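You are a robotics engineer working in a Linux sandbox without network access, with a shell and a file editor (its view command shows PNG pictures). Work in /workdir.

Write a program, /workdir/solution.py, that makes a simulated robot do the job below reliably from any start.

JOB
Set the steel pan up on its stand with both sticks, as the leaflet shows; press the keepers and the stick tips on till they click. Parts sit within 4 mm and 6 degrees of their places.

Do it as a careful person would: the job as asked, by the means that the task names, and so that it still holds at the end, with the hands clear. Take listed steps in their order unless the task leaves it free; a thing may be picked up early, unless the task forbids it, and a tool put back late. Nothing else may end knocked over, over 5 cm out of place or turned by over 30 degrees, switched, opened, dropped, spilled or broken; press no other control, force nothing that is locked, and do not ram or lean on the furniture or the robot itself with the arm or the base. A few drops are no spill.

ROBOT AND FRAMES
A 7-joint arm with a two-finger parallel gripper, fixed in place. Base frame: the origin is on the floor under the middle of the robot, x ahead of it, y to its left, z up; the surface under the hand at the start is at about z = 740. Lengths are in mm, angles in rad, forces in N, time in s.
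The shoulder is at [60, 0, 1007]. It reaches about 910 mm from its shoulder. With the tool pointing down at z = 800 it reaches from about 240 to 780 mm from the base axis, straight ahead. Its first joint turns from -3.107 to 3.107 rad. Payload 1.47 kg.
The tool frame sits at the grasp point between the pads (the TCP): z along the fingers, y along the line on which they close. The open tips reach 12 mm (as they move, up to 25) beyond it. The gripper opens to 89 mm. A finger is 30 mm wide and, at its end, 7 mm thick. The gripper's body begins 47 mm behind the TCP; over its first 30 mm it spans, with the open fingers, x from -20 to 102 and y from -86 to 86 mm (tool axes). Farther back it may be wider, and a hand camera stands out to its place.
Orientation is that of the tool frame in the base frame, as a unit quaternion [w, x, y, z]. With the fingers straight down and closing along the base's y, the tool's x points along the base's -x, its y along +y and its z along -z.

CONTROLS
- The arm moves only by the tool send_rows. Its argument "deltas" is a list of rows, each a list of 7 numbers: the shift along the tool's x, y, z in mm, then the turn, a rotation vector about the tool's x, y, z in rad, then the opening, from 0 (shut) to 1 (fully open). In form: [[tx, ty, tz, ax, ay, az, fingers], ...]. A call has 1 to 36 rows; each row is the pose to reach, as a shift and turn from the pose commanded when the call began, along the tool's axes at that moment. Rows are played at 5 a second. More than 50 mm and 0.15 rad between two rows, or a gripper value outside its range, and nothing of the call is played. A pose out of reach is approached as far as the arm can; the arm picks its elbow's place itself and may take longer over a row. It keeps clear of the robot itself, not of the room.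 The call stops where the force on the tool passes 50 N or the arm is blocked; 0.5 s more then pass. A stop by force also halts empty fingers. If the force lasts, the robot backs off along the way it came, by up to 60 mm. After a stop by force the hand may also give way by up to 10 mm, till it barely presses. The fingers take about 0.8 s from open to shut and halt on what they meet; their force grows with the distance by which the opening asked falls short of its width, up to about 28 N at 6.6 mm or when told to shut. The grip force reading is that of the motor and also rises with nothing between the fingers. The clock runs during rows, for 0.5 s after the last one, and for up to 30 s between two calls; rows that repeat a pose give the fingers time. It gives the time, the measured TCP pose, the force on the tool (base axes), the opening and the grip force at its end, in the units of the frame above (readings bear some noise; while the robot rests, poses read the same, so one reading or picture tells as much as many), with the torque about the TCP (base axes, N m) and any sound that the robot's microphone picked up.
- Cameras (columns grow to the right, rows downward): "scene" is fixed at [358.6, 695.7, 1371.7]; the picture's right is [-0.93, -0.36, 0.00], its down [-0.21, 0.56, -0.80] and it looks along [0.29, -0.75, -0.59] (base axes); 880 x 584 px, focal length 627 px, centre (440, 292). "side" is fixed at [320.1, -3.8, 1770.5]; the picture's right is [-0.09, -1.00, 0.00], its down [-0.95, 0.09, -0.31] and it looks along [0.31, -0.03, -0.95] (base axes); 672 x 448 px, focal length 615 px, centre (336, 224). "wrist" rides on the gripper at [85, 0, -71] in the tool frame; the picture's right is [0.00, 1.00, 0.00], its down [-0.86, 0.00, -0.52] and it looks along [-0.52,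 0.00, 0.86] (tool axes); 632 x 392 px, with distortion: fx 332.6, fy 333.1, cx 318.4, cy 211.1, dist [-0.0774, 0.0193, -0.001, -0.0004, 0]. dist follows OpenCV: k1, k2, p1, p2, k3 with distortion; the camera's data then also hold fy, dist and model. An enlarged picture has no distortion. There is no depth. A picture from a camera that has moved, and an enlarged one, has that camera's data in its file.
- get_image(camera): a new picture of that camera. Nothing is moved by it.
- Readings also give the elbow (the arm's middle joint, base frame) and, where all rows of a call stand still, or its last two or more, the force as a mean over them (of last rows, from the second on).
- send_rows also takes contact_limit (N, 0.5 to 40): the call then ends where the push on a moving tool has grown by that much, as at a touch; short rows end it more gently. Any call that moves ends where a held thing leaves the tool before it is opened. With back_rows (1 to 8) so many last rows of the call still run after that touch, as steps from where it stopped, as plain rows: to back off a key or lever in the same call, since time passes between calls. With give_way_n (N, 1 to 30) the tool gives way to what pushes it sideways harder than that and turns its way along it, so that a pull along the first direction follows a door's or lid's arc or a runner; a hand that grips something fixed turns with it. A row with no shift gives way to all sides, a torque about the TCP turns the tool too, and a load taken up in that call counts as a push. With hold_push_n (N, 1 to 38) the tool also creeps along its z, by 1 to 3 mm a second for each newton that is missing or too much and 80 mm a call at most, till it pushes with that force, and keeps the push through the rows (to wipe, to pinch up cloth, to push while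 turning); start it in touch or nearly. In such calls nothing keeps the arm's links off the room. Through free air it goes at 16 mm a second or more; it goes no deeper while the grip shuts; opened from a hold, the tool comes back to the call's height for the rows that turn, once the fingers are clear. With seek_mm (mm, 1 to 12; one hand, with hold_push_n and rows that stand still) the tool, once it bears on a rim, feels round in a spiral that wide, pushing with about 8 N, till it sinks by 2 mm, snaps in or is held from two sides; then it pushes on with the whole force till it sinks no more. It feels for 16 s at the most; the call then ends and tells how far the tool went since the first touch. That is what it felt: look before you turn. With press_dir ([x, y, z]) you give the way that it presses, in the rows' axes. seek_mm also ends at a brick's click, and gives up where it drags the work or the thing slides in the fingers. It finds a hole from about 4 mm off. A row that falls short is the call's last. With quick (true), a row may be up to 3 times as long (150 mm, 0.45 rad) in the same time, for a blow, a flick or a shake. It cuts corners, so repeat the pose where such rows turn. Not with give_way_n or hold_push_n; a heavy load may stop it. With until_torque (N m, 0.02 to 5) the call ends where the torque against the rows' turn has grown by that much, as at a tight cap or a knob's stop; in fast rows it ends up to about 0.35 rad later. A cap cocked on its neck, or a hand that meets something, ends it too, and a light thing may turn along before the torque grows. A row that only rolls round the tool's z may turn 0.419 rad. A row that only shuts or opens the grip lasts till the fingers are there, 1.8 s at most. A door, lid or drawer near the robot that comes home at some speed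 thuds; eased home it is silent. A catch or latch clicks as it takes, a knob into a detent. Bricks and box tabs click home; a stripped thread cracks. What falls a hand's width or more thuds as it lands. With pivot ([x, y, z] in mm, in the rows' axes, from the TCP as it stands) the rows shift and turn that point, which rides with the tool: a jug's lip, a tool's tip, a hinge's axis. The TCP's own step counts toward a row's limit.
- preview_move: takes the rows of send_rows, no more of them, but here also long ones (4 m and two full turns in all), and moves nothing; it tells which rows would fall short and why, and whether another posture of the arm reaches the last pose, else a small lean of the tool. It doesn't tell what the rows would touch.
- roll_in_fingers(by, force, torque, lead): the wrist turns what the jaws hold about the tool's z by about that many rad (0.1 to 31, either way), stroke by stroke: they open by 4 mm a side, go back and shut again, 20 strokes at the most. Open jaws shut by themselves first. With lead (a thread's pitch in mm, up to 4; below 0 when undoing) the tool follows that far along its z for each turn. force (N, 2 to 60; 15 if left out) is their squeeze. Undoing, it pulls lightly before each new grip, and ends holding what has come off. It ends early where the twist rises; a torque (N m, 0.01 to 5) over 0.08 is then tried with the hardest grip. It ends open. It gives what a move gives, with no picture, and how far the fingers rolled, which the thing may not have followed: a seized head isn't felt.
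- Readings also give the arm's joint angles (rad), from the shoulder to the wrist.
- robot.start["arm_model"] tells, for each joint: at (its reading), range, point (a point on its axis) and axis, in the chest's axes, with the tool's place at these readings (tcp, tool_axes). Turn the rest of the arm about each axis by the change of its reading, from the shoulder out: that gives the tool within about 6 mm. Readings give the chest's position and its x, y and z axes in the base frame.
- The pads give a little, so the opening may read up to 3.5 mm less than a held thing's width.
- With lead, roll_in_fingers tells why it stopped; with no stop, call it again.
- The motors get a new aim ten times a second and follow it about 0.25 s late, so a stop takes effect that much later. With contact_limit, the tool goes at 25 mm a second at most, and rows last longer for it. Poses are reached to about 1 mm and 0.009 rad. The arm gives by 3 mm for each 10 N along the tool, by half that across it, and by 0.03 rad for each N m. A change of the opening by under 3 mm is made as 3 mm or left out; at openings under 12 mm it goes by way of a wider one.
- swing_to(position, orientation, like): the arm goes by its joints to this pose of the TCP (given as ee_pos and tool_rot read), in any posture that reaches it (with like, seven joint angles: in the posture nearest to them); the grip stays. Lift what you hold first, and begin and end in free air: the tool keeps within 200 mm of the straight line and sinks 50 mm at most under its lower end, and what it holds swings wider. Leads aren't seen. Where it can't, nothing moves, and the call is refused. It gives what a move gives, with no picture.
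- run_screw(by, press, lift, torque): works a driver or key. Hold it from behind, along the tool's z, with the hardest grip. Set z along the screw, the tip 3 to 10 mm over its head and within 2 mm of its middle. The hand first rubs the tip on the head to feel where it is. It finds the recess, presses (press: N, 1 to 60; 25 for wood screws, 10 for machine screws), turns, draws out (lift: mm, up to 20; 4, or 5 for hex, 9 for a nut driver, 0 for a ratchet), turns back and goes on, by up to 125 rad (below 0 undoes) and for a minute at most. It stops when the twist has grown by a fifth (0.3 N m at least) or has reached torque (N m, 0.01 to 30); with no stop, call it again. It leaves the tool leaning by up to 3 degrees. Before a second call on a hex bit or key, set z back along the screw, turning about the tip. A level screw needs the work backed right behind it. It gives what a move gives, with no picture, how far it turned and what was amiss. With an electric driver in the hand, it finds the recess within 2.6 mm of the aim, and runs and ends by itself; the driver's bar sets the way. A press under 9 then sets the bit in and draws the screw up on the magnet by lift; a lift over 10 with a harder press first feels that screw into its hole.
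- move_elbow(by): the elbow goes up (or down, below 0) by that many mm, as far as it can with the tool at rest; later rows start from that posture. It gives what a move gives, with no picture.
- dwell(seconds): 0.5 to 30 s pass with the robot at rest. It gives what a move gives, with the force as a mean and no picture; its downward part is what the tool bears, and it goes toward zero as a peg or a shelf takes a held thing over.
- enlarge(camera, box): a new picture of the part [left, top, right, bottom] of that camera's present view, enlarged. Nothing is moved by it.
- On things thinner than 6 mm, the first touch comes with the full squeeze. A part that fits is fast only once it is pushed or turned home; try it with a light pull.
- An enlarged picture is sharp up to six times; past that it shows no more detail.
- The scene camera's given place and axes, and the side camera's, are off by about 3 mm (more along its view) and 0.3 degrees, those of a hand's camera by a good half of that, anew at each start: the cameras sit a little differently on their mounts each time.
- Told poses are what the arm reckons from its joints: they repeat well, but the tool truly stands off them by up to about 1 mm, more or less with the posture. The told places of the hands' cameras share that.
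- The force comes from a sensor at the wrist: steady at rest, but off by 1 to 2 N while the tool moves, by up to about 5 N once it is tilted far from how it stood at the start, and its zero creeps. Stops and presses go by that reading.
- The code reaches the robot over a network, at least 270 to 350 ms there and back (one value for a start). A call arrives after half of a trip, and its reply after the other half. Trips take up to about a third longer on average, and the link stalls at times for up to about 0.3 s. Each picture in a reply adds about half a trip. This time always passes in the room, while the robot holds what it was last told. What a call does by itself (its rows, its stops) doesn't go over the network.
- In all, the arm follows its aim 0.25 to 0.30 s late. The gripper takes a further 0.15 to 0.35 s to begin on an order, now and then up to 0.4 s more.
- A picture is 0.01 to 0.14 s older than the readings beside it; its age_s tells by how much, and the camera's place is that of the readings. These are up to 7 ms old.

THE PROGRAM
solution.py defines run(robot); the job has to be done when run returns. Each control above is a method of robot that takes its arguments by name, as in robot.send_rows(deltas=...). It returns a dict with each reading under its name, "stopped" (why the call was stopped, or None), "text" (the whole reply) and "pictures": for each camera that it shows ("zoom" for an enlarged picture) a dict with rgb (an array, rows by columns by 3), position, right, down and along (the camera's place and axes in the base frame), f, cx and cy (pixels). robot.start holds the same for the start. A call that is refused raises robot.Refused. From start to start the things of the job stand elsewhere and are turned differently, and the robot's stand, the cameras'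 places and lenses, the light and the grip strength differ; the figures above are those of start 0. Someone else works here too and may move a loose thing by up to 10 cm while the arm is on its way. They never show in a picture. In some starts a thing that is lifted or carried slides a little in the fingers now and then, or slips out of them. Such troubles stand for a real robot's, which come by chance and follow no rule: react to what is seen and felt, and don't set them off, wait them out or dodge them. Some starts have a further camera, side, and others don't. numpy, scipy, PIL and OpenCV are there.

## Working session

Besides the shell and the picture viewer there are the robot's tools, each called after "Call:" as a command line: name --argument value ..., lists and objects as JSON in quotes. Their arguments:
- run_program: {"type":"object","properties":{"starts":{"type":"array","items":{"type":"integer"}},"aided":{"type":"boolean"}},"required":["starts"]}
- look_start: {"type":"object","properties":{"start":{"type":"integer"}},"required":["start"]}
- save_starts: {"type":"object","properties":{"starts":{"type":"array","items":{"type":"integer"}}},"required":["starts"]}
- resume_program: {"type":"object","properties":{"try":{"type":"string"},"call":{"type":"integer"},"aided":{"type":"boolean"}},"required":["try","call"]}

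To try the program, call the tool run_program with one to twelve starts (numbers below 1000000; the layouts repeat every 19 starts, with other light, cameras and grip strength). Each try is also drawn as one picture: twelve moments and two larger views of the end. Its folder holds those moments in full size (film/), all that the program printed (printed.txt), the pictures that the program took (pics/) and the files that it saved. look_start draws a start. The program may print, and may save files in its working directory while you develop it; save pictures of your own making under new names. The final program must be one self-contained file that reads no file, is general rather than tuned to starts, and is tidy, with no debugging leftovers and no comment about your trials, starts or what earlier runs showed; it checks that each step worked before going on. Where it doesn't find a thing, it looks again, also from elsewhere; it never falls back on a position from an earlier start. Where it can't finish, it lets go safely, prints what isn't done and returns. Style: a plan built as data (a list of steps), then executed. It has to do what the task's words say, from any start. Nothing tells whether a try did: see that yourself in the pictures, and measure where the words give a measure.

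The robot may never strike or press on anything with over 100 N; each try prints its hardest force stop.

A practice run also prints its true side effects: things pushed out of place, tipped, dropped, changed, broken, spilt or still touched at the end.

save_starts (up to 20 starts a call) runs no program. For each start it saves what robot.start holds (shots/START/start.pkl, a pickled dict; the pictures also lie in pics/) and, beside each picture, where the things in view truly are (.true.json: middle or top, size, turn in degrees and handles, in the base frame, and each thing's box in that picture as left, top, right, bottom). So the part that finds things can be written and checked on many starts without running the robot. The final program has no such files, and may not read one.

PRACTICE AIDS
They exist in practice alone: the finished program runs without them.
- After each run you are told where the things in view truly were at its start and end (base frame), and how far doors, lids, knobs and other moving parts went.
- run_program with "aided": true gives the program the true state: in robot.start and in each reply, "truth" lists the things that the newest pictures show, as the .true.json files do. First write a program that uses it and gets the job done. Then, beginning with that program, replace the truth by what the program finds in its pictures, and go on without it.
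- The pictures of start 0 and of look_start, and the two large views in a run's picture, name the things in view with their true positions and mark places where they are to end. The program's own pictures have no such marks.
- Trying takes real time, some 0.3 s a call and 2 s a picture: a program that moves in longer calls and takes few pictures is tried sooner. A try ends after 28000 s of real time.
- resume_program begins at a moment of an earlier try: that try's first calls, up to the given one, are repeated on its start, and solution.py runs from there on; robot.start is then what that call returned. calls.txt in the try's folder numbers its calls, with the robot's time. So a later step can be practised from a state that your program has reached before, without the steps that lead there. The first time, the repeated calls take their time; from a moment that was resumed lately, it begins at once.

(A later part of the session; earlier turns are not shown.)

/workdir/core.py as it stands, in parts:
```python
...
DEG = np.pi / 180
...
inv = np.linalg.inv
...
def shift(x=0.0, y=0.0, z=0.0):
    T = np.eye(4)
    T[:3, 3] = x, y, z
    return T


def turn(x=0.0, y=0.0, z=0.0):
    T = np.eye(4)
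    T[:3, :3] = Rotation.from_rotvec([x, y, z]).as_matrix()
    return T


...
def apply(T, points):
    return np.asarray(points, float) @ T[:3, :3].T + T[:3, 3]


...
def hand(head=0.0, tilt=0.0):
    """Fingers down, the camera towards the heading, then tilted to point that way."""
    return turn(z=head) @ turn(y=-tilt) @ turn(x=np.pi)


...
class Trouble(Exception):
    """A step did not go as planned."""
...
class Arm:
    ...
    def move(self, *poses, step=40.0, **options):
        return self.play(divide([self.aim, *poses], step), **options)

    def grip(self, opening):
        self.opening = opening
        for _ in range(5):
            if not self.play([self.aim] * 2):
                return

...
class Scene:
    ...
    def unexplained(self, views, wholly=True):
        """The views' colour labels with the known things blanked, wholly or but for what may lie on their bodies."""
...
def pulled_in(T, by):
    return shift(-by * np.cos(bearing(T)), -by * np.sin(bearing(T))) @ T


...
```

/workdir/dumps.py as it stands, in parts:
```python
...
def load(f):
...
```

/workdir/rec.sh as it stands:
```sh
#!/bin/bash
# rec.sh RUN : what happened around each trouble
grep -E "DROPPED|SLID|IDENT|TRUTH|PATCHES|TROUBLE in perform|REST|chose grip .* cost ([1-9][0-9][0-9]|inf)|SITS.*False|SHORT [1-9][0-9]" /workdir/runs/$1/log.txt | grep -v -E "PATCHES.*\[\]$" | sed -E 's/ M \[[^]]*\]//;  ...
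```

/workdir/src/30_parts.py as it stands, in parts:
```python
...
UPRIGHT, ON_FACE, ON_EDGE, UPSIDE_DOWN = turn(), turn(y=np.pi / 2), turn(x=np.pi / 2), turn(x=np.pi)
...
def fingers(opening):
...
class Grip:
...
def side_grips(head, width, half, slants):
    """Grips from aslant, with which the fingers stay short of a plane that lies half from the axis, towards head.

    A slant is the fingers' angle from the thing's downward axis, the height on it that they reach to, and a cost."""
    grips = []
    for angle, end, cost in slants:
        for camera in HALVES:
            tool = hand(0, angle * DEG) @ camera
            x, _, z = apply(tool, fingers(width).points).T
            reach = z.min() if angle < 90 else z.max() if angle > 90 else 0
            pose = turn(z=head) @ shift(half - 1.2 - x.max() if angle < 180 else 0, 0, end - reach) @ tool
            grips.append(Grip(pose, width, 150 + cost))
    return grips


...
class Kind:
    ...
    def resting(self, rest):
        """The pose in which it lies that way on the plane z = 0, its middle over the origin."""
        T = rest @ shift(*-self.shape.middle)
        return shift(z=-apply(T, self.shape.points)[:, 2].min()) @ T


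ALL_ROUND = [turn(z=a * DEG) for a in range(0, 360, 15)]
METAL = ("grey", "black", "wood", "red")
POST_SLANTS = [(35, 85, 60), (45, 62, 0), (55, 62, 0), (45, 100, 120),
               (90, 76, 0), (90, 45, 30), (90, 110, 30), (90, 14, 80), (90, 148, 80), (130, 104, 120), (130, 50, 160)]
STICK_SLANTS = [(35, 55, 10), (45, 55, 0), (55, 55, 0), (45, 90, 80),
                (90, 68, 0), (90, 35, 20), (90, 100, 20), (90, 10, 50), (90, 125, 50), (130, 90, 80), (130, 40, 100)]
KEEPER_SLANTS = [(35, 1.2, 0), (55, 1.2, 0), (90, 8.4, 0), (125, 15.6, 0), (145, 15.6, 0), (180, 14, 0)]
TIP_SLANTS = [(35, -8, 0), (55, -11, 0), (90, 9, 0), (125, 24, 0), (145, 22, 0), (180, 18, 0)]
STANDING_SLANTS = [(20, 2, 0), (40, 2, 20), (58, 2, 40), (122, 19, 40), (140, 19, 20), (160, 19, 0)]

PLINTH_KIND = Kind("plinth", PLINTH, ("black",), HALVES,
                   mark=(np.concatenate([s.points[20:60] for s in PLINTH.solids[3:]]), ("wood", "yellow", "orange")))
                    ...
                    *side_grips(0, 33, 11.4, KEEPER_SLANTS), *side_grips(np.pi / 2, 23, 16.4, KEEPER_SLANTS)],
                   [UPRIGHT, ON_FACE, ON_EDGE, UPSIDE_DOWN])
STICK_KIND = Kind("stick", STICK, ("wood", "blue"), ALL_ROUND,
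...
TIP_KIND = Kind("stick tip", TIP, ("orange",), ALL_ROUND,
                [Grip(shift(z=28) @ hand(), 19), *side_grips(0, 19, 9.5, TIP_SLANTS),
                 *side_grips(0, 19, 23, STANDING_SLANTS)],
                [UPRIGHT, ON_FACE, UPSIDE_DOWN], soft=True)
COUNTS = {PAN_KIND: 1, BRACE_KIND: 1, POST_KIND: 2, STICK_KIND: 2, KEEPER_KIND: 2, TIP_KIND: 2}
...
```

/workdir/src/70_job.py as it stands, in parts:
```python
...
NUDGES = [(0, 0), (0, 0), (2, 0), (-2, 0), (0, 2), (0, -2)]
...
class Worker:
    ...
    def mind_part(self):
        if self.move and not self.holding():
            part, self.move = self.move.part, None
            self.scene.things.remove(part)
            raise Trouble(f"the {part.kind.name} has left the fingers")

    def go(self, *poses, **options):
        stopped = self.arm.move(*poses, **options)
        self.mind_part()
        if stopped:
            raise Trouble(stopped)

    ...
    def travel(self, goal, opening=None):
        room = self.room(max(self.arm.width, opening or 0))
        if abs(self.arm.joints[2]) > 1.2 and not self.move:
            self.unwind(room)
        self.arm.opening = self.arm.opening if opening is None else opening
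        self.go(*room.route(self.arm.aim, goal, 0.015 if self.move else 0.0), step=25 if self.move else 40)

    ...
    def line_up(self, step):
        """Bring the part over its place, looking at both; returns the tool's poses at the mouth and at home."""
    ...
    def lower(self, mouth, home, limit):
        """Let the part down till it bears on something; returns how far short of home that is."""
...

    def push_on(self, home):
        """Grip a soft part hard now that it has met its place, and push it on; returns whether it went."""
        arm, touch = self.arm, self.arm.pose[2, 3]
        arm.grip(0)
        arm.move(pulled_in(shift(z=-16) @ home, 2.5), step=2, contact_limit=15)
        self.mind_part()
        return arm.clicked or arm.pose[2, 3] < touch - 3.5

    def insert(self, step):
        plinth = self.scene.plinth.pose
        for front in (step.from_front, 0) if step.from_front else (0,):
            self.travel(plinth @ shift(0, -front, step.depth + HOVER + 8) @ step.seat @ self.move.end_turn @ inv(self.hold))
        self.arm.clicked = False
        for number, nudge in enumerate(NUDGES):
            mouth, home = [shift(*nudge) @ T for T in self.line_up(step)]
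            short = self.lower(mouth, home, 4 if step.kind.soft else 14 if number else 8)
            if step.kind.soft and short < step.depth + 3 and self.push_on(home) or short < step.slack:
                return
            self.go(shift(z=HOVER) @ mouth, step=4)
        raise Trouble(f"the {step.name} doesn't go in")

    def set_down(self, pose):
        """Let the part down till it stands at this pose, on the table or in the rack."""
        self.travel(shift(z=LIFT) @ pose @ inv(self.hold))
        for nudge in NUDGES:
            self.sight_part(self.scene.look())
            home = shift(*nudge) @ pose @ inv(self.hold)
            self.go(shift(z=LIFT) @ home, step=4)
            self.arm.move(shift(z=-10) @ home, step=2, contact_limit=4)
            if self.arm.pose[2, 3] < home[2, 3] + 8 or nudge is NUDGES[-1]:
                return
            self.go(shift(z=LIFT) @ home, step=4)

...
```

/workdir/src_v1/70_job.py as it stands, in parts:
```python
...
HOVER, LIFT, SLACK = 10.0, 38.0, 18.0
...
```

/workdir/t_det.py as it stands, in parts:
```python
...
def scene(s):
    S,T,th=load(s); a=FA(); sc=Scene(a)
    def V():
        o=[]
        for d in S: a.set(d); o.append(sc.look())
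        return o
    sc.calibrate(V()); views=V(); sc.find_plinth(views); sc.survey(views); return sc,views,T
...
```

View /tmp/a.png

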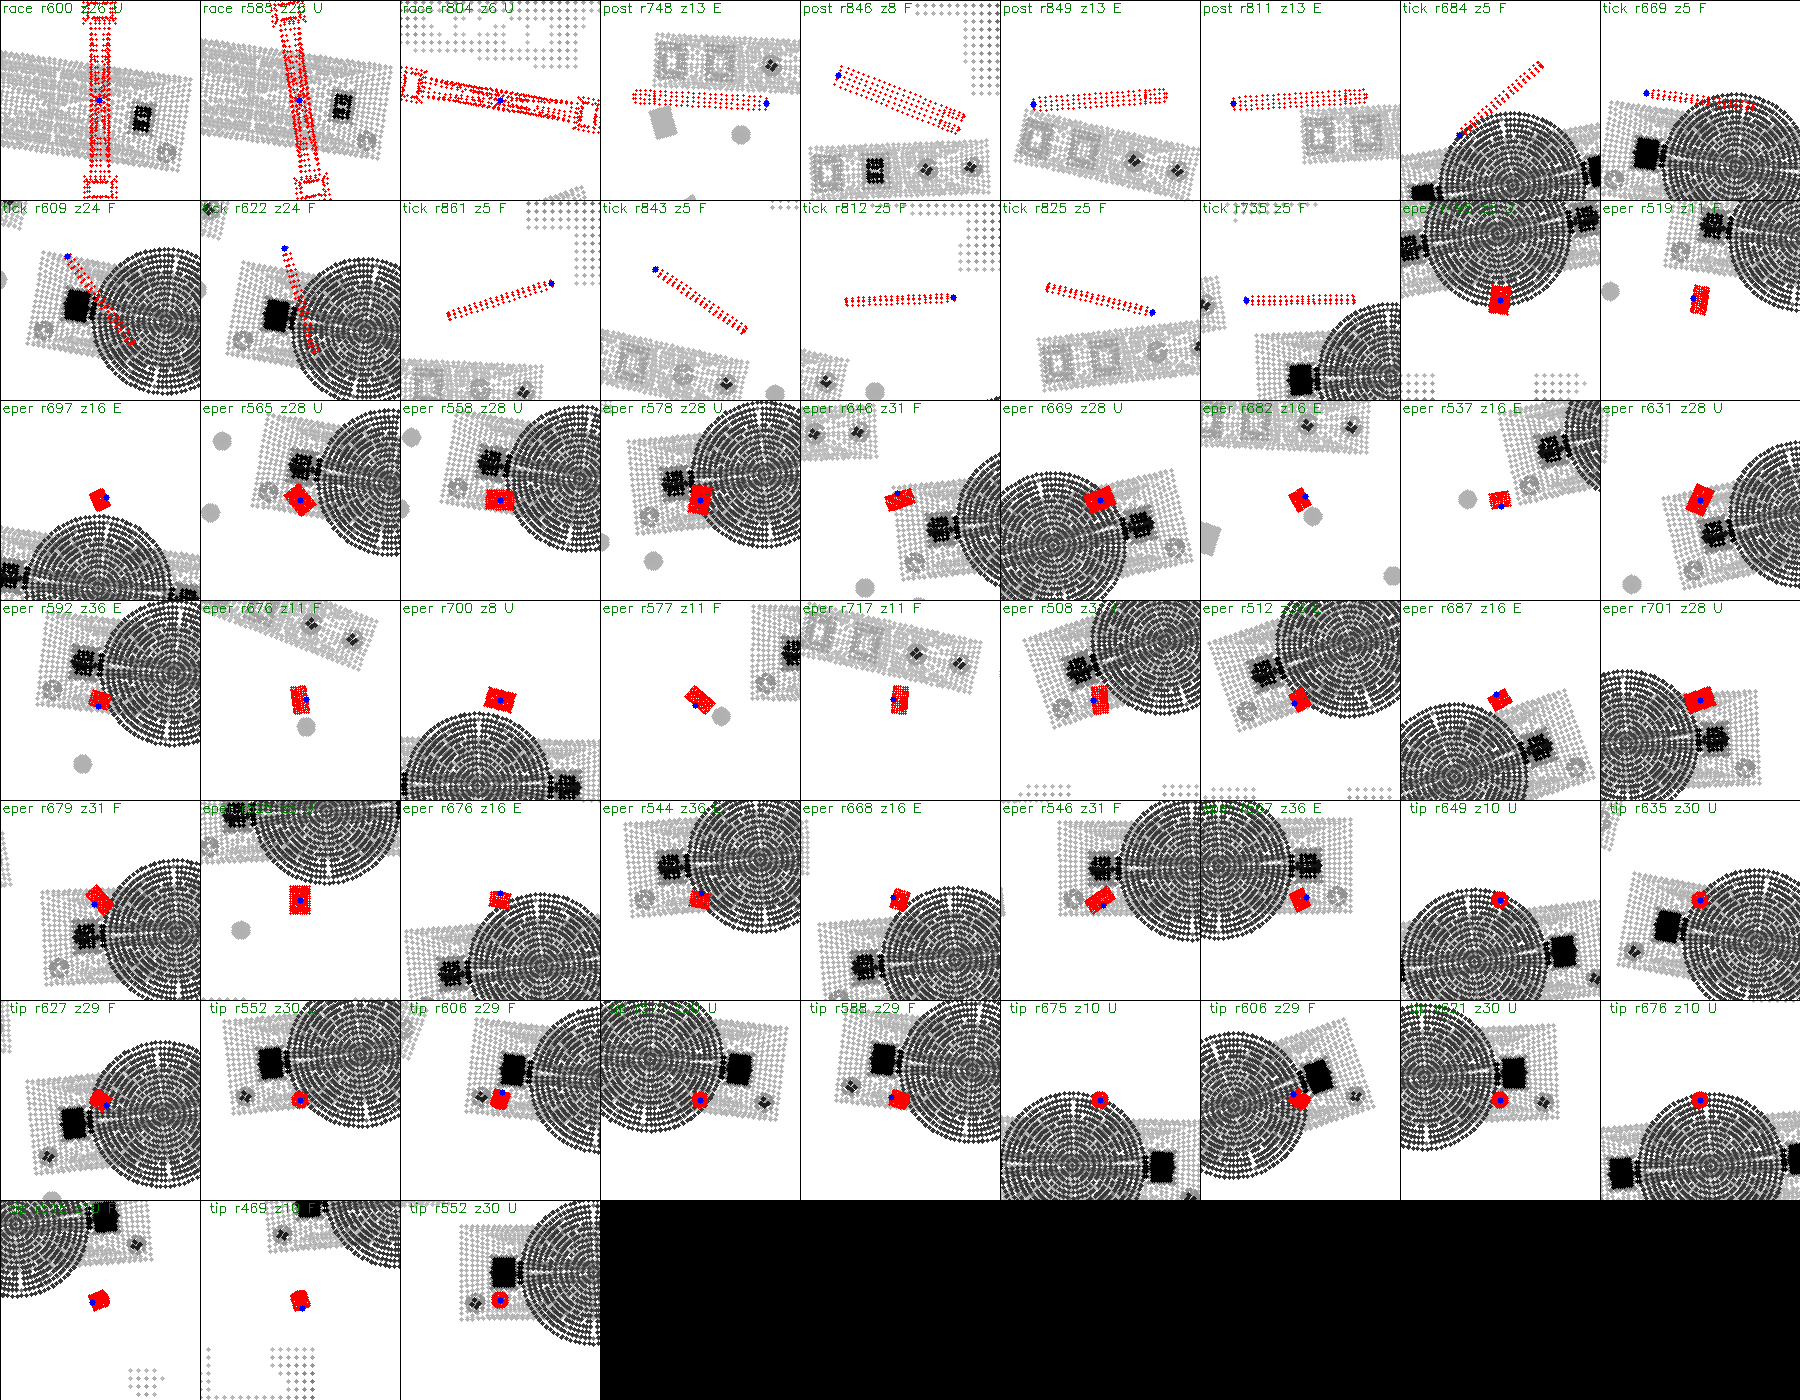

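```bash
cd /workdir && python3 - <<'E'
p='src/30_parts.py'; s=open(p).read()
s=s.replace('''    """Grips from aslant, with which the fingers stay short of a plane that lies half from the axis, towards head.
''','''    """Grips for a thing that is not upright. It has a face half from its axis, towards head, which it may lie on.
''')
s=s.replace('''STANDING_SLANTS = [(20, 2, 0), (40, 2, 20), (58, 2, 40), (122, 19, 40), (140, 19, 20), (160, 19, 0)]
''','')
s=s.replace('''[Grip(shift(z=28) @ hand(), 19), *side_grips(0, 19, 9.5, TIP_SLANTS),
                 *side_grips(0, 19, 23, STANDING_SLANTS)],''','''[Grip(shift(z=28) @ hand(), 19), *side_grips(0, 19, 9.5, TIP_SLANTS)],''')
s=s.replace('''        return shift(z=-apply(T, self.shape.points)[:, 2].min()) @ T

''','''        return shift(z=-apply(T, self.shape.points)[:, 2].min()) @ T

    def with_low_grips(self):
        """Add grips that get at a small thing from all sides and from aslant, however it lies."""
        for rest, head, tilt in product(self.rests, (0, 90, 180, 270), (0, 30, 58)):
            if head and abs(rest[2, 2]) > 0.5 and len(self.turns) > 2:
                continue
            lying, tool = turn(z=head * DEG) @ self.resting(rest), hand(0, tilt * DEG)
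            width = round(np.ptp(apply(lying, self.shape.points)[:, 1]))
            x, _, z = min(apply(tool, fingers(width).points), key=lambda point: point[2])
            self.grips.append(Grip(inv(lying) @ shift(-x if tilt else 0, 0, 2 - z) @ tool, width, 200 + tilt))
        return self

''')
s=s.replace("[UPRIGHT, ON_FACE, ON_EDGE, UPSIDE_DOWN])","[UPRIGHT, ON_FACE, ON_EDGE, UPSIDE_DOWN]).with_low_grips()")
s=s.replace("[UPRIGHT, ON_FACE, UPSIDE_DOWN], soft=True)","[UPRIGHT, ON_FACE, UPSIDE_DOWN], soft=True).with_low_grips()")
open(p,'w').write(s)

p='src/70_job.py'; s=open(p).read()
old=s[s.index("    def push_on(self, home):"):s.index("    def set_down(self, pose):")]
new='''    def push_on(self, home):
        """Grip a soft part hard now that it has met its place, and push it on; returns whether it went."""
        arm, touch, gentle = self.arm, self.arm.pose[2, 3], self.arm.opening
        arm.grip(0)
        arm.move(pulled_in(shift(z=-16) @ home, 2.5), step=2, contact_limit=15)
        self.mind_part()
        if arm.clicked or arm.pose[2, 3] < max(touch - 3.5, (home @ self.hold @ self.move.grip.pose)[2, 3] + 5):
            return True
        self.go(shift(z=touch + 1 - arm.aim[2, 3]) @ arm.aim)
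        arm.grip(gentle)
        return False

    def insert(self, step):
        plinth = self.scene.plinth.pose
        for front in (step.from_front, 0) if step.from_front else (0,):
            self.travel(plinth @ shift(0, -front, step.depth + HOVER + 8) @ step.seat @ self.move.end_turn @ inv(self.hold))
        self.arm.clicked = False
        for number, nudge in enumerate(NUDGES):
            mouth, home = [shift(*nudge) @ T for T in self.line_up(step)]
            short = self.lower(mouth, home, 4 if step.kind.soft else 14 if number else 8)
            if short < step.depth + 3 and self.push_on(home) if step.kind.soft else short < step.slack:
                return
            self.go(shift(z=HOVER) @ mouth, step=4)
            self.grasp = inv(self.move.grip.pose)
        raise Trouble(f"the {step.name} doesn't go in")

'''
s=s.replace(old,new)
open(p,'w').write(s)
E
bash build.sh && python3 t_mc.py 6; cat dev.py | head -120
```

```text
brace 3 / 72
fork post 4 / 144
stick 9 / 144
keeper 19 / 144
stick tip 12 / 144
87.45917105674744


# ======== development hooks (not part of the final program)
import pickle, time, os
np.set_printoptions(precision=2, suppress=True, linewidth=220)
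_L = open('log.txt', 'w')
def log(*a): print(*a, file=_L, flush=True)
_S = dict(n=0, calls=0, pic=None, w=None)
def _wrap(cls, name, fn):
    old = getattr(cls, name); setattr(cls, name, lambda *a, **k: fn(old, *a, **k))
def _note(old, s, r):
    old(s, r); o = r['stopped']
    known = ('time_s', 'ee_pos', 'tool_rot', 'contact_force', 'wrist_torque', 'gripper_width', 'grip_force', 'joint angles', 'elbow', 'chest', 'mean force', 'stopped in', 'joints allow')
    extra = [l for l in r['text'].split('\n') if l and not l.startswith(known)]
    log('  mv %.0fs' % r['time_s'], r['ee_pos'], 'F', r['contact_force'], 'M', r['wrist_torque'], 'w', r['gripper_width'], r['grip_force'], 'j', s.joints[[0, 2, 4, 5, 6]].round(1), (o or '').replace("the force on the tool changed by as much as was asked; the commanded pose now lies on the row's line, as far along as the tool got", 'touch')[:200], extra or '')
    _S['t'] = r['time_s']
_wrap(Arm, 'note', _note)
def _look(old, s):
    v = old(s); _S['n'] += 1; v.n = _S['n']; return v
_wrap(Scene, 'look', _look)
def _overlay(view, things):
    im = np.clip(view.rgb[..., ::-1] * 1.3, 0, 255).astype(np.uint8)
    im = getattr(view, 'im', cv2.resize(im, None, fx=2, fy=2, interpolation=cv2.INTER_CUBIC)); view.im = im
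    for shape, T, others in things:
        t = Trace(view, shape, T, 1, others)
        for p, a, w, pk, pl in zip(t.at, t.across, t.weight, t.peaks, t.places):
            d = np.array([-a[1], a[0]]) * w * 2.5; ok = (pk * (abs(pl) < 1.5)).max() > 0.3
            P = lambda q: tuple(int(v) for v in np.rint(((q + .5) * 2 - .5) * 16))
            cv2.line(im, P(p - d), P(p + d), (0, 255, 0) if ok else (255, 0, 255), 1, cv2.LINE_AA, 4)
    cv2.putText(im, str(view.n), (8, 30), 0, 1, (255, 255, 255), 2)
    cv2.imwrite('o%03d.jpg' % view.n, im, [1, 80])
def _fit(old, s, thing, views, *a, **k):
    p, sup, merit = old(s, thing, views, *a, **k); d = untwist(inv(thing.pose) @ p); _S['fit'] = (d, sup); _S['col'] = -1
    if _S.get('ident'): _S['hyp'].append((p, sup, merit)); return p, sup, merit
    for v in views: _overlay(v, [(thing.kind.shape, inv(v.pose) @ p, [(o.kind.shape, inv(v.pose) @ o.pose) for o in s.things if o is not thing])])
    return p, sup, merit
_wrap(Scene, 'fit', _fit)
def _shows(old, *a, **k): _S['col'] = r = old(*a, **k); return r
_wrap(Scene, 'shows', _shows)
def _locate(old, s, thing, views, *a, **k):
    r = old(s, thing, views, *a, **k); d, sup = _S['fit']
    if len(views) < 3: log('  see', [v.n for v in views], thing.kind.name, 'OK' if r else 'NO', d[:3].round(1), (d[3:] / DEG).round(1), 'sup %.2f col %.2f' % (sup, _S['col']), 'at', thing.pose[:3, 3].round(1))
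    return r
_wrap(Scene, 'locate', _locate)
def _say(name):
    def f(old, s, *a, **k):
        log(name.upper(), *[getattr(x, 'name', '') for x in a], 'cpu %.0f' % time.process_time())
        try: return old(s, *a, **k)
        except Trouble as t: log('  TROUBLE in', name, t); raise
    return f
for _n in ('perform', 'pick', 'insert', 'recover', 'press', 'check', 'look_around', 'set_down', 'inspect'):
    if hasattr(Worker, _n): _wrap(Worker, _n, _say(_n))
def _tool(T): return '%s tilt %.0f cam %+.1f j %s over %.0f' % (T[:3, 3].round(), np.arccos(-T[2, 2].clip(-1, 1)) / DEG, T[2, 0], np.round(wrist_joints(T), 1), overreach(T))
def _choose(old, s, step, pl):
    m = old(s, step, pl); T = m.part.pose @ m.start_turn @ m.grip.pose
    E = (s.scene.plinth.pose @ step.seat if m.rest is None else m.rest) @ m.end_turn @ m.grip.pose
    log('  chose grip', step.kind.grips.index(m.grip), 'cost %.0f' % m.cost, _tool(T), '-> seat' if m.rest is None else '-> REST up %s' % m.rest[2, :3].round(), _tool(E)); return m
_wrap(Worker, 'choose', _choose)
def _route(old, s, A, B, *a):
    r = old(s, A, B, *a); log('  route', [T[:3, 3].round().astype(int).tolist() for T in r], 'gap %.0f' % min(s.gap(T) for T in divide([A, *r], 18))); return r
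_wrap(Room, 'route', _route)

_KINDS = {k.name: k for k in (PLINTH_KIND, RACK_KIND, POST_KIND, BRACE_KIND, PAN_KIND, KEEPER_KIND, STICK_KIND, TIP_KIND)}
class _P(pickle.Pickler):
    def persistent_id(s, o):
        if isinstance(o, Kind): return o.name
        if o is Thing: return 'Thing'
        if o is Move: return 'Move'
        if isinstance(o, Grip): return next((k.name, k.grips.index(o)) for k in _KINDS.values() if o in k.grips)
        if o is _S['w'].arm.robot: return 'robot'
def _dump(w, tag):
    _S['w'] = w; n = _S['calls']
    with open('state%03d.pkl' % n, 'wb') as f: _P(f).dump(dict(w.__dict__, arm=None, scene=None, _scene=dict(w.scene.__dict__, arm=None), _opening=w.arm.opening))
    log('STATE', n, tag)
def _load(robot, data):
    import io
    class U(pickle.Unpickler):
        def persistent_load(s, k): return robot if k == 'robot' else _KINDS[k[0]].grips[k[1]] if isinstance(k, tuple) else _KINDS.get(k) or globals()[k]
        def find_class(s, m, n): return globals()[n] if n in ('Thing', 'Move') else super().find_class(m, n)
    d = U(io.BytesIO(data)).load(); w = Worker(robot)
    w.scene.__dict__.update(d.pop('_scene'), arm=w.arm); w.arm.opening = d.pop('_opening'); w.__dict__.update(d, arm=w.arm, scene=w.scene)
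    return w
class _Count:
    def __init__(s, r): s.r = r
    def __getattr__(s, n):
        a = getattr(s.r, n)
        if n in ('start', 'Refused') or not callable(a): return a
        def f(*x, **k): _S['calls'] += 1; return a(*x, **k)
        return f
_wrap(Arm, '__init__', lambda old, s, r: old(s, _Count(r)))
def _dumper(name):
    def f(old, s, *a, **k):
        try: _dump(s, name)
        except Exception as e: log('no dump', e)
        return old(s, *a, **k)
    return f
for _n in ('perform', 'insert', 'recover'):
    if hasattr(Worker, _n): _wrap(Worker, _n, _dumper(_n))

def _play(old, s, poses, **k):
    r = old(s, poses, **k)
    if not r: log('  err', untwist(inv(shift(*poses[-1][:3, 3])) @ s.pose @ inv(shift(*-poses[-1][:3, 3]) @ poses[-1]))[:3].round(1), (untwist(inv(poses[-1]) @ s.pose)[3:] / DEG).round(2))
    return r
_wrap(Arm, 'play', _play)
def _lower(old, s, *a):
    r = old(s, *a); log('  SHORT %.1f' % r); return r
_wrap(Worker, 'lower', _lower)
def _push(old, s, home):
    r = old(s, home); log('  PUSHED', r, '%.1f' % (s.arm.pose - home)[2, 3]); return r
_wrap(Worker, 'push_on', _push)
def _pack(scene, views): return dict(things=[(t.kind.name, t.pose, t.seat) for t in scene.things], table=scene.table, ground=np.packbits(scene.ground),
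    views=[dict(v.__dict__, rgb=cv2.imencode('.png', v.rgb.astype(np.uint8))[1], covers=None, im=None, labels=None) for v in views])
_identify, _patches = identify, patches
def identify(scene, kind, centre, views):
    pickle.dump(dict(_pack(scene, views), kind=kind.name, centre=centre), open('ident%03d.pkl' % views[0].n, 'wb'))
    _S['ident'], _S['hyp'] = True, []; t0 = time.process_time()
    t = _identify(scene, kind, centre, views); _S['ident'] = False
    log('  IDENT', [v.n for v in views], kind.name, 'near', centre.round(), '->', t and (t.middle.round(1), 'up', t.pose[2, :3].round(2), 'z axis', t.pose[:3, 2].round(2)), '%.1fs' % (time.process_time() - t0),
        ' '.join('%.2f/%.0f' % h[1:] for h in _S['hyp'][1::2]))
    if t:
```

```bash
cd /workdir && sed -n 120,200p dev.py; cat inject.py; cat t_ident.py; ls runs/036_start2 | head -80 | tr '\n' ' '; ./rec.sh 036_start2 | tail -20
```

```text
    if t:
        for v in views: _overlay(v, [(kind.shape, inv(v.pose) @ t.pose, [(o.kind.shape, inv(v.pose) @ o.pose) for o in scene.things])])
    return t
def patches(scene, kind, views):
    pickle.dump(dict(_pack(scene, views), kind=kind.name), open('patch%03d_%s.pkl' % (views[-1].n, kind.name[-3:]), 'wb'))
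    r = list(_patches(scene, kind, views)); log('  PATCHES', kind.name, [c.round().tolist() for c in r]); return r
def _sits(old, s, step, part):
    r = old(s, step, part); m = untwist(inv(s.scene.seated(part, step.seat)) @ part.pose)
    if np.linalg.norm(m[:3]) < 30: log('  SITS', step.name, r, m[:3].round(1), (m[3:] / DEG).round(1))
    return r
_wrap(Worker, 'sits', _sits)

def _sight(old, s, view):
    _S['ident'], _S['hyp'] = True, []; g = s.grasp
    old(s, view); _S['ident'] = False; p = s.move.part
    log('  HELD', view.n, p.kind.name, ' '.join('%.2f/%.0f' % h[1:] for h in _S['hyp'][:4]), 'SLID %s' % untwist(s.grasp @ inv(g)).round(2) if g is not s.grasp else '')
    _overlay(view, [(p.kind.shape, inv(view.pose) @ p.pose, [])])
_wrap(Worker, 'sight_part', _sight)


# ---- development only: let parts go in mid-air to practise the recovery
WANT = '@WANT@'.split(',')
_I = dict(left=None, rng=None, done=set(), truth={})
def _inote(old, s, r):
    old(s, r)
_ofind = Scene.look
def _ilook(old, s):
    rob = s.arm.robot
    class Tap:
        def get_image(_, **k):
            r = rob.get_image(**k); _I['last'] = r.get('truth') or []; return r
    s.arm.robot = Tap()
    try: return old(s)
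    finally: s.arm.robot = rob
_wrap(Scene, 'look', _ilook)
_NM = {'fork post': 'fork post', 'stick': 'pan stick', 'brace': 'brace', 'pan': 'steel pan', 'keeper': 'keeper', 'stick tip': 'stick tip'}
def _iinspect(old, s, kind, centre):
    r = old(s, kind, centre)
    try: log('  TRUTH', [(t['centre'], t['tilt']) for t in _I['last'] if t['name'].endswith(_NM[kind.name])])
    except Exception as e: log('  TRUTH?', e, str(_I['last'])[:300])
    return r
_wrap(Worker, 'inspect', _iinspect)
def _iinsert(old, s, step):
    if _I['rng'] is None:
        _I['rng'] = rng = np.random.default_rng(int(abs(s.scene.plinth.pose[0, 3]) * 1e4))
        _I['steps'] = [rng.choice([p.name for p in PLAN if p.name.endswith(w)]) for w in WANT]; log('WILL DROP', _I['steps'])
    if step.name in _I['steps']:
        _I['steps'].remove(step.name); _I['left'] = int(_I['rng'].integers(1, 24))
    try: return old(s, step)
    finally: _I['left'] = None
_wrap(Worker, 'insert', _iinsert)
def _iplay(old, s, poses, **k):
    n = _I['left']
    if n is None or k: return old(s, poses, **k)
    if n > len(poses) and poses[-1][2, 3] and len(poses) > 6 and _I.get('front') != id(s):
        n = _I['left'] = max(1, len(poses) - int(_I['rng'].integers(0, 6)))
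    if n > len(poses): return old(s, poses)
    _I['left'] = None; keep = s.opening; poses = (list(poses) + [poses[-1]] * 3)[:n + 2]; n = max(0, n - 2)
    rows = [[*untwist(inv(s.aim) @ T).tolist(), (keep if i < n else s.width + 12) / FULL_OPENING] for i, T in enumerate(poses)]
    r = s.robot.send_rows(deltas=rows); s.note(r); s.aim = s.pose; log('DROPPED at', s.pose[:3, 3].round()); print('(let go at', s.pose[:3, 3].round(), ')')
    s.opening = s.width + 12; old(s, [s.aim] * 2); s.opening = keep; old(s, [s.aim] * 2)
    return 'dropped'
_wrap(Arm, 'play', _iplay)
"""identify() on all recorded inspections, against the logged truth"""
from dumps import *
import glob, re
from multiprocessing import Pool
def one(f):
    s, vs, k, c = load(f); L = open(f[:f.rindex('/')] + '/log.txt').read().split('\n')
    i = next(i for i, l in enumerate(L) if l.startswith('  IDENT [%d,' % vs[0].n) or l.startswith('  IDENT [%d]' % vs[0].n)); tr = next((eval(l[8:]) for l in L[i:i + 2] if l.startswith('  TRUTH [')), None)
    t = identify(s, k, c, vs); near = tr and min(tr, key=lambda x: np.linalg.norm(x[0] - c))
    if near and np.linalg.norm(near[0] - c) > 30 + k.shape.size / 2: near = 'none'
    if not t: return '%s %s None truth %s' % (f[5:-4], k.name[-5:], near), near and near != 'none'
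    _, sup, m = s.fit(t, vs, [.3] * 3 + [.003] * 3, 2); tilt = np.arccos(t.pose[2, 2].clip(-1, 1)) / DEG
    bad = near == 'none' or near and (np.linalg.norm(t.middle - near[0]) > 3 or abs(tilt - near[1]) > 5)
    return '%s %s %s t%.0f sup %.2f/%.0f col %.2f truth %s' % (f[5:-4], k.name[-5:], t.middle.round(), tilt, sup, m, s.shows(t, vs), near), bad or sup < .85
if __name__ == '__main__':
    fs = sorted(sum([glob.glob('runs/%s/ident*.pkl' % p) for p in sys.argv[1:]], [])); R = Pool(2).map(one, fs)
    for r, bad in R: bad and print(r.replace('  ', ' '))
    print(len(R), 'dumps,', sum('None t' in r for r, _ in R), 'none')
calls.txt film film.png held008.pkl held009.pkl held010.pkl held011.pkl held012.pkl held013.pkl held017.pkl held018.pkl held019.pkl held020.pkl held021.pkl held022.pkl held026.pkl held027.pkl held028.pkl held029.pkl held033.pkl held034.pkl held035.pkl held036.pkl held040.pkl held041.pkl held042.pkl held043.pkl held048.pkl ident052.pkl ident077.pkl ident081.pkl ident085.pkl log.txt o003.jpg o004.jpg o005.jpg o006.jpg o007.jpg o008.jpg o009.jpg o010.jpg o011.jpg o012.jpg o013.jpg o014.jpg o015.jpg o016.jpg o017.jpg o018.jpg o019.jpg o020.jpg o021.jpg o022.jpg o023.jpg o024.jpg o025.jpg o026.jpg o027.jpg o028.jpg o029.jpg o030.jpg o031.jpg o032.jpg o033.jpg o034.jpg o035.jpg o036.jpg o037.jpg o038.jpg o039.jpg o040.jpg o041.jpg o042.jpg o043.jpg o044.jpg o045.jpg o046.jpg o047.jpg o048.jpg o049.jpg  SHORT 28.8
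 SHORT 27.2
 HELD 40 keeper 1.00/30 1.00/37 0.36/-9 0.34/-15 SLID [-0.66 -0.02 -2.02 -0 -0.02 -0 ]
 TROUBLE in perform the keeper has left the fingers
 PATCHES keeper [[824, 47, 802], [805, 72, 842], [639, 485, 746]]
 IDENT [52, 53, 54, 55] keeper near [824 47 802] -> (([849.8, 35.1, 763.7]), 'up', ([ 0.24, 0.96, -0.11]), 'z axis', ([-0.95, -0.29, -0.11])) 1.8s 0.68/47 0.68/25 0.57/17 0.74/43 0.61/35 0.56/11 0.65/
 TROUBLE in perform the keeper can't be taken where it lies
 TROUBLE in perform the keeper can't be taken where it lies
 PATCHES keeper [[849, 44, 756], [407, -609, 780], [389, -604, 828]]
 IDENT [77, 78, 79, 80] keeper near [849 44 756] -> None 1.6s 0.61/25 0.52/7 0.59/20 0.44/-26 0.55/13 0.67/46 0.48/-6 0.53/-4
 IDENT [81, 82, 83, 84] keeper near [ 407 -609 780] -> None 1.8s 0.26/-65 0.06/-157 0.12/-104 0.12/-137 0.12/-110 0.16/-85 0.14/-95 0.11/-94
 IDENT [85, 86, 87, 88] keeper near [ 389 -604 828] -> None 1.7s 0.15/-69 0.18/-77 0.09/-140 0.18/-60 0.04/-84 0.20/-60 0.09/-129 0.22/-68
 TROUBLE in perform the keeper or the plinth is nowhere to be seen
```

```bash
cd /workdir && cat dumps.py; ls runs/*/patch*.pkl | wc -l; ls runs/036_start2/patch*; cat > /tmp/v.py <<'E'
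import sys; sys.path.insert(0,'/workdir')
from dumps import *
s, vs, k, c = load(sys.argv[1])
pal=np.array([(0,160,160),(160,160,160),(140,190,220),(0,255,255),(0,200,0),(0,120,255),(0,0,255),(255,0,0),(0,0,0),(255,255,255)],np.uint8); pal[0]=(160,160,0)
U=s.unexplained(vs,False); idx=[int(a) for a in sys.argv[2:]] or range(len(vs))
rows=[np.hstack([cv2.resize(im,None,fx=.7,fy=.7,interpolation=cv2.INTER_AREA) for im in (vs[i].rgb[...,::-1].astype(np.uint8),pal[vs[i].labels],pal[U[i]])]) for i in idx]
cv2.imwrite('/tmp/a.png',np.vstack(rows))
E
cp /tmp/v.py seelab.py; python3 seelab.py $(ls runs/036_start2/patch* | tail -1) 0 1 2 4 5
```

```text
"""offline helpers: load the view dumps of a dev run"""
import pickle, sys, numpy as np, cv2
sys.dont_write_bytecode = True
import core as C
from core import *
np.set_printoptions(precision=2, suppress=True, linewidth=200)
K = {k.name: k for k in (PLINTH_KIND, RACK_KIND, POST_KIND, BRACE_KIND, PAN_KIND, KEEPER_KIND, STICK_KIND, TIP_KIND)}
def load(f):
    d = pickle.load(open(f, 'rb')); s = Scene(None); s.table = d['table']
    s.things = [Thing(K[n], p, seat) for n, p, seat in d['things']]
    s.plinth = next((t for t in s.things if t.kind is PLINTH_KIND), None)
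    s.ground = np.unpackbits(d['ground'])[:GRID.size // 2].reshape(GRID.shape[:2]) > 0
    vs = []
    for v in d['views']:
        o = View.__new__(View); o.__dict__.update({k: x for k, x in v.items() if k not in ('labels', 'im')})
        o.rgb = cv2.imdecode(v['rgb'], 1).astype(np.float32)
        o.covers = [(Shape(*fingers(o.opening).solids, knuckles(o.opening)[0]), inv(o.mount))]; vs.append(o)
    return s, vs, K[d['kind']], d.get('centre')
def crop(view, P, r, things=(), out=320, gain=1.3):
    c = view.project(P)[0]; px = r * view.focal[0] / np.linalg.norm(P - view.pose[:3, 3]); k = out / (2 * px)
    M = np.array([[k, 0, out / 2 - k * c[0]], [0, k, out / 2 - k * c[1]]])
    im = cv2.warpAffine(np.clip(view.rgb[..., ::-1] * gain, 0, 255).astype(np.uint8), M, (out, out), flags=cv2.INTER_CUBIC)
    for shape, pose in things:
        t = Trace(view, shape, inv(view.pose) @ pose, 1)
        for p, a, w, pk, pl in zip(t.at, t.across, t.weight, t.peaks, t.places):
            d = np.array([-a[1], a[0]]) * w * 3; ok = (pk * (abs(pl) < 1.5)).max() > 0.3
            Q = lambda q: tuple(int(v) for v in np.rint((M @ [*q, 1]) * 16))
            cv2.line(im, Q(p - d), Q(p + d), (0, 255, 0) if ok else (255, 0, 255), 1, cv2.LINE_AA, 4)
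    return im
def sheet(ims, name, cols=4):
    ims = ims + [np.zeros_like(ims[0])] * (-len(ims) % cols)
    cv2.imwrite(name, np.vstack([np.hstack(ims[i:i + cols]) for i in range(0, len(ims), cols)]))
def fit_dims(views, build, pose, p0, sig, psig=(1, 1, 1, .01, .01, .01)):
    """fit shape parameters and pose together"""
    p0 = np.array(p0, float); sig = np.r_[psig, sig]
    for rnd in range(4):
        def pts(x): return apply(pose @ twist(x[:6]), build(p0 + x[6:]).points)
        traces = [Trace(v, build(p0), inv(v.pose) @ pose, 3 if rnd == 0 else 1) for v in views]
        def off(x):
            P = pts(x); return np.concatenate([np.sum((t.view.project(P[t.ends[:, 0]] * (1 - t.share[:, None]) + P[t.ends[:, 1]] * t.share[:, None]) - t.at) * t.across, 1) for t in traces])
        J = np.array([off(d) / d.sum() for d in np.diag(sig * .02)]).T
        st, sup = solve(traces, J, np.zeros(len(sig)), sig, rnd == 0)
        pose = pose @ twist(st[:6]); p0 = p0 + st[6:]
    return pose, p0, (sup > .3).mean()
import io
def state(f):
    class U(pickle.Unpickler):
        def persistent_load(s, k): return None if k == 'robot' else K[k[0]].grips[min(k[1], len(K[k[0]].grips) - 1)] if isinstance(k, tuple) else K.get(k) or getattr(C, k)
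        def find_class(s, m, n): return getattr(C, n) if n in ('Thing', 'Move') else super().find_class(m, n)
    d = U(open(f, 'rb')).load(); w = Worker.__new__(Worker); w.__dict__.update(d); w.scene = Scene(None); w.scene.__dict__.update(d['_scene']); return w
def why(room, T):
    r = []
    if T[2, 2] > -0.45: r.append('tilt')
    if abs(T[2, 1]) > .65: r.append('roll')
    if apply(T, room.tips)[:, 2].min() < room.table - 1.5: r.append('table')
    if overreach(T) >= 6: r.append('far')
    if cramp(T) >= 1: r.append('cramp')
    return '+'.join(r) or 'g%.0f' % room.gap(T)
def tool(T): return '%s t%.0f j%s' % (T[:3, 3].round().astype(int), np.arccos(-T[2, 2].clip(-1, 1)) / DEG, np.round(wrist_joints(T), 1))
47
runs/036_start2/patch051_per.pkl
runs/036_start2/patch076_per.pkl
```

View /tmp/a.png

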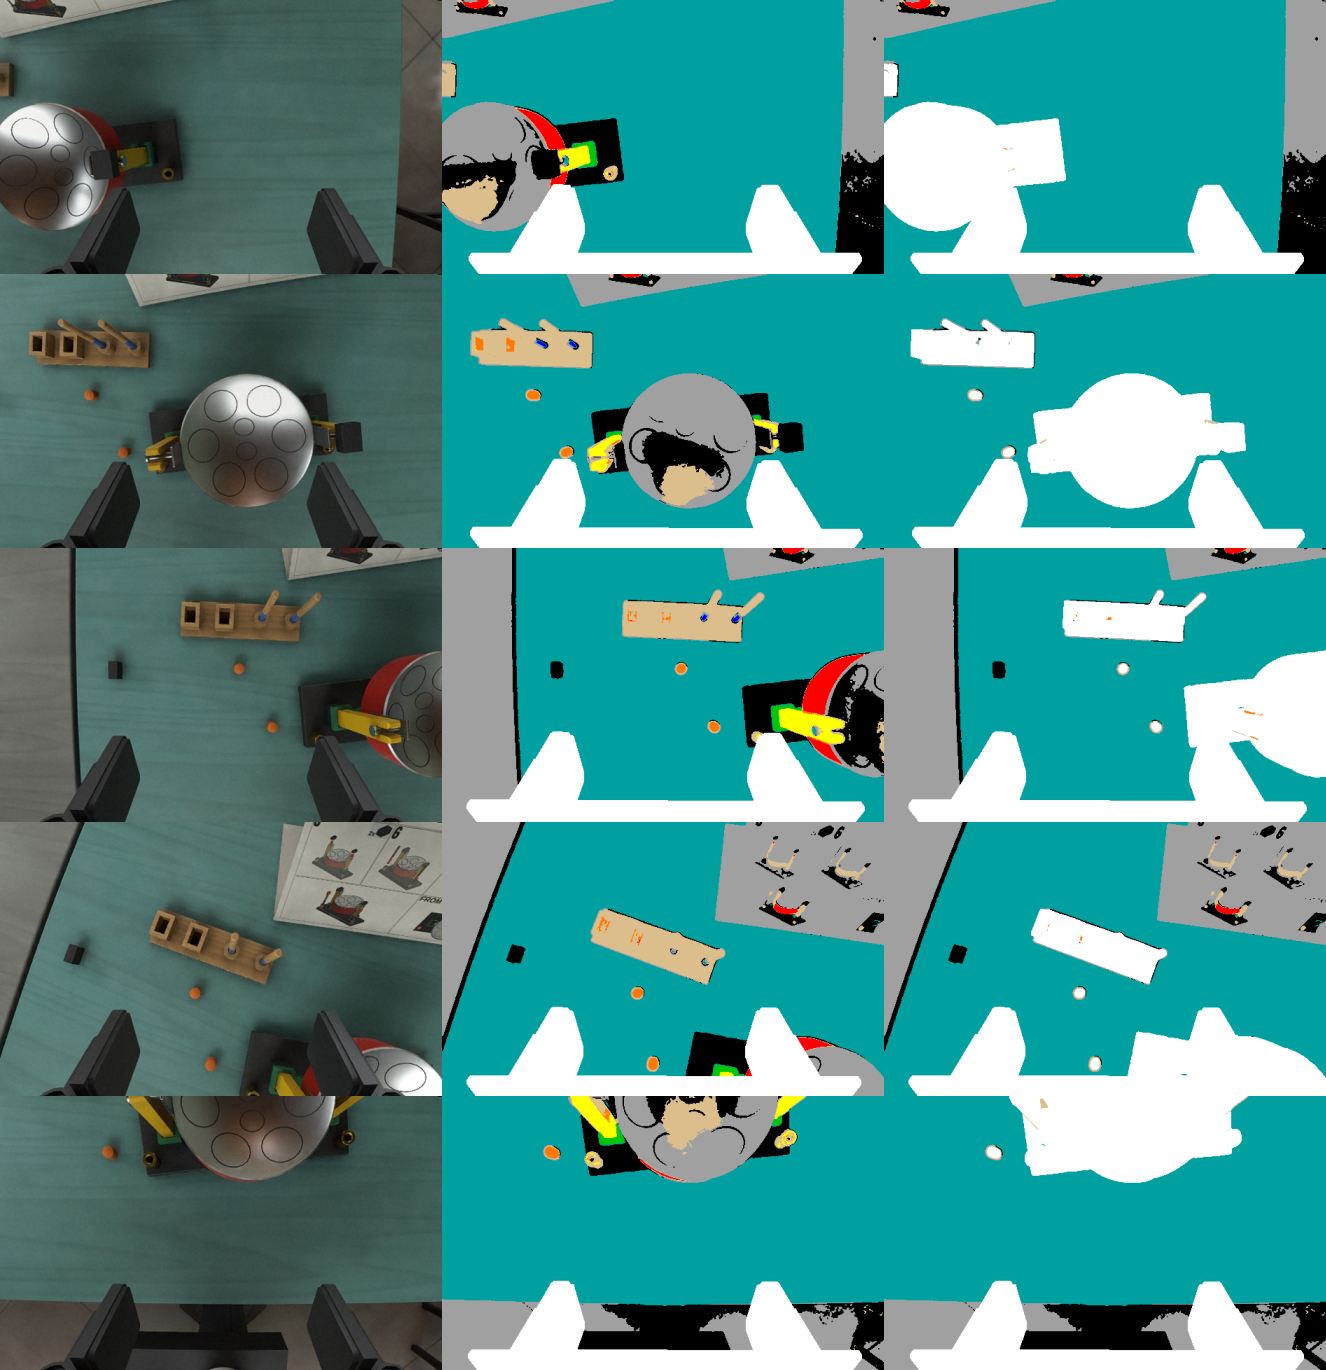

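```bash
cd /workdir && for d in runs/034_start3[2-7]; do echo $d; grep -A3 -E "^INSERT (right|left) (keeper|stick)" $d/log.txt | grep -E "INSERT|route" | paste - - | sed -E 's/cpu [0-9]+//; s/INSERT //; s/\s+/ /g; s/, /,/g' | cut -c1-200; done | head -30
```

```text
runs/034_start32
right keeper route [[532,211,805],[507,200,805],[481,188,805],[456,177,805],[430,166,805],[483,-143,972],[549,-166,972]] gap 18
left keeper route [[624,45,972]] gap 6
right stick route [[488,132,915],[435,-157,915],[435,-157,933],[498,-187,933]] gap 13
left stick route [[665,195,920],[632,143,927],[599,92,933]] gap 12
right stick tip route [[336,172,806],[419,-8,874],[501,-187,941]] gap 11
left stick tip route [[620,232,851],[610,162,896],[600,91,941]] gap 10
runs/034_start33
right keeper route [[509,283,805],[498,228,829],[488,173,852],[477,118,876],[467,64,900],[456,9,924],[446,-46,948],[435,-101,972],[570,-137,972]] gap 18
left keeper route [[582,86,972]] gap 5
right stick route [[564,169,933],[402,-116,933],[530,-172,933]] gap 11
left stick route [[636,241,914],[606,202,921],[575,163,927],[545,124,933]] gap 12
right stick tip route [[357,145,806],[465,-147,941],[531,-171,941]] gap 11
right stick tip route [[398,164,806],[465,-147,941],[530,-171,941]] gap 14
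runs/034_start34
right keeper route [[491,175,805],[472,167,805],[454,159,805],[435,152,805],[417,144,805],[398,137,805],[380,129,805],[523,-125,972],[590,-144,972]] gap 18
left keeper route [[619,78,972]] gap 7
right stick route [[509,144,915],[480,-147,933],[545,-174,933]] gap 11
left stick route [[669,216,921],[628,168,927],[586,120,933]] gap 12
right stick tip route [[456,163,806],[483,-150,941],[549,-174,941]] gap 13
left stick tip route [[590,186,941],[590,177,941],[589,167,941],[589,157,941],[588,148,941],[588,138,941],[588,129,941],[587,119,941]] gap 12
runs/034_start35
right keeper route [[486,192,805],[454,178,805],[422,163,805],[391,149,805],[359,135,805],[327,120,805],[546,-110,972],[614,-125,972]] gap 18
left keeper route [[591,97,972]] gap 9
right stick route [[544,174,933],[448,-116,933],[579,-166,933]] gap 12
left stick route [[613,202,924],[548,130,933]] gap 12
right stick tip route [[368,178,806],[514,-144,941],[580,-165,941]] gap 14
left stick tip route [[644,150,941],[549,129,941]] gap 5
runs/034_start36
right keeper route [[432,240,805],[454,176,833],[476,112,861],[498,48,888],[520,-15,916],[542,-79,944],[564,-143,972],[632,-163,972]] gap 18
```

```bash
cd /workdir && grep -l "has left the fingers" runs/*/log.txt | while read f; do grep -q DROPPED $f && continue; echo "$f: $(grep -B3 -m1 'has left the fingers' $f | grep ' mv ' | tail -1 | cut -c1-50) $(grep -m1 -o 'the [a-z ]* has left' $f)"; done; grep -h "left the tool\|leaves the tool\|held thing" runs/0[0-2]*/log.txt 2>/dev/null | cut -c1-60 | head -20
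```

```text
runs/012_start2/log.txt:   mv 146s [531.1, -339.1, 869.0] F [-0.2, -0.3, 0. the pan has left
runs/016_start3/log.txt:   mv 155s [553.0, -277.1, 960.5] F [0.6, 0.9, 0.0] the pan has left
runs/020_start14/log.txt:   mv 39s [617.8, 137.4, 982.8] F [0.2, 0.0, -0.4]  the fork post has left
runs/020_start3/log.txt:   mv 102s [750.1, -90.7, 798.9] F [-0.1, -0.4, -0. the brace has left
runs/020_start6/log.txt:   mv 38s [632.0, -88.8, 962.6] F [0.4, -0.4, -0.2] the fork post has left
runs/021_start14/log.txt:   mv 445s [532.9, 189.2, 941.4] F [0.2, 0.0, -0.4] the stick tip has left
runs/021_start17/log.txt:   mv 109s [741.1, -71.0, 884.2] F [0.2, -0.2, 0.3] the brace has left
runs/024_start2/log.txt:   mv 450s [499.8, 270.6, 871.0] F [-0.6, 0.3, 0.6] the fork post has left
runs/036_start17/log.txt:   mv 50s [649.6, 23.7, 986.8] F [0.1, 0.2, 0.1] M  the fork post has left
runs/036_start2/log.txt:   mv 364s [645.7, 356.7, 811.7] F [-0.5, 0.0, 0.1] the keeper has left
  mv 155s [553.0, -277.1, 960.5] F [0.6, 0.9, 0.0] M [-0.12,
  mv 511s [430.7, -194.2, 876.0] F [0.2, 0.4, 0.6] M [-0.05,
  mv 331s [520.9, 210.4, 768.2] F [0.1, 0.2, 0.4] M [-0.05, 
  mv 341s [608.5, 204.8, 768.5] F [-0.1, 0.2, -0.1] M [-0.02
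  mv 39s [617.8, 137.4, 982.8] F [0.2, 0.0, -0.4] M [0.02, 0
  mv 102s [750.1, -90.7, 798.9] F [-0.1, -0.4, -0.3] M [0.05
  mv 38s [632.0, -88.8, 962.6] F [0.4, -0.4, -0.2] M [0.07, 
  mv 445s [532.9, 189.2, 941.4] F [0.2, 0.0, -0.4] M [0.02, 
  mv 109s [741.1, -71.0, 884.2] F [0.2, -0.2, 0.3] M [0.03, 
  mv 450s [499.8, 270.6, 871.0] F [-0.6, 0.3, 0.6] M [-0.04,
  mv 603s [475.0, 247.4, 880.0] F [-0.6, -0.3, 0.7] M [0.01,
  mv 779s [494.5, 245.6, 911.6] F [-0.5, 0.3, 0.6] M [-0.06,
  mv 555s [461.3, 416.6, 847.6] F [-1.2, 0.2, 1.0] M [-0.02,
  mv 594s [420.4, 399.2, 864.8] F [-0.3, -0.5, 0.7] M [0.08,
  mv 677s [407.9, 405.6, 892.8] F [-0.4, -0.4, 0.8] M [0.06,
```

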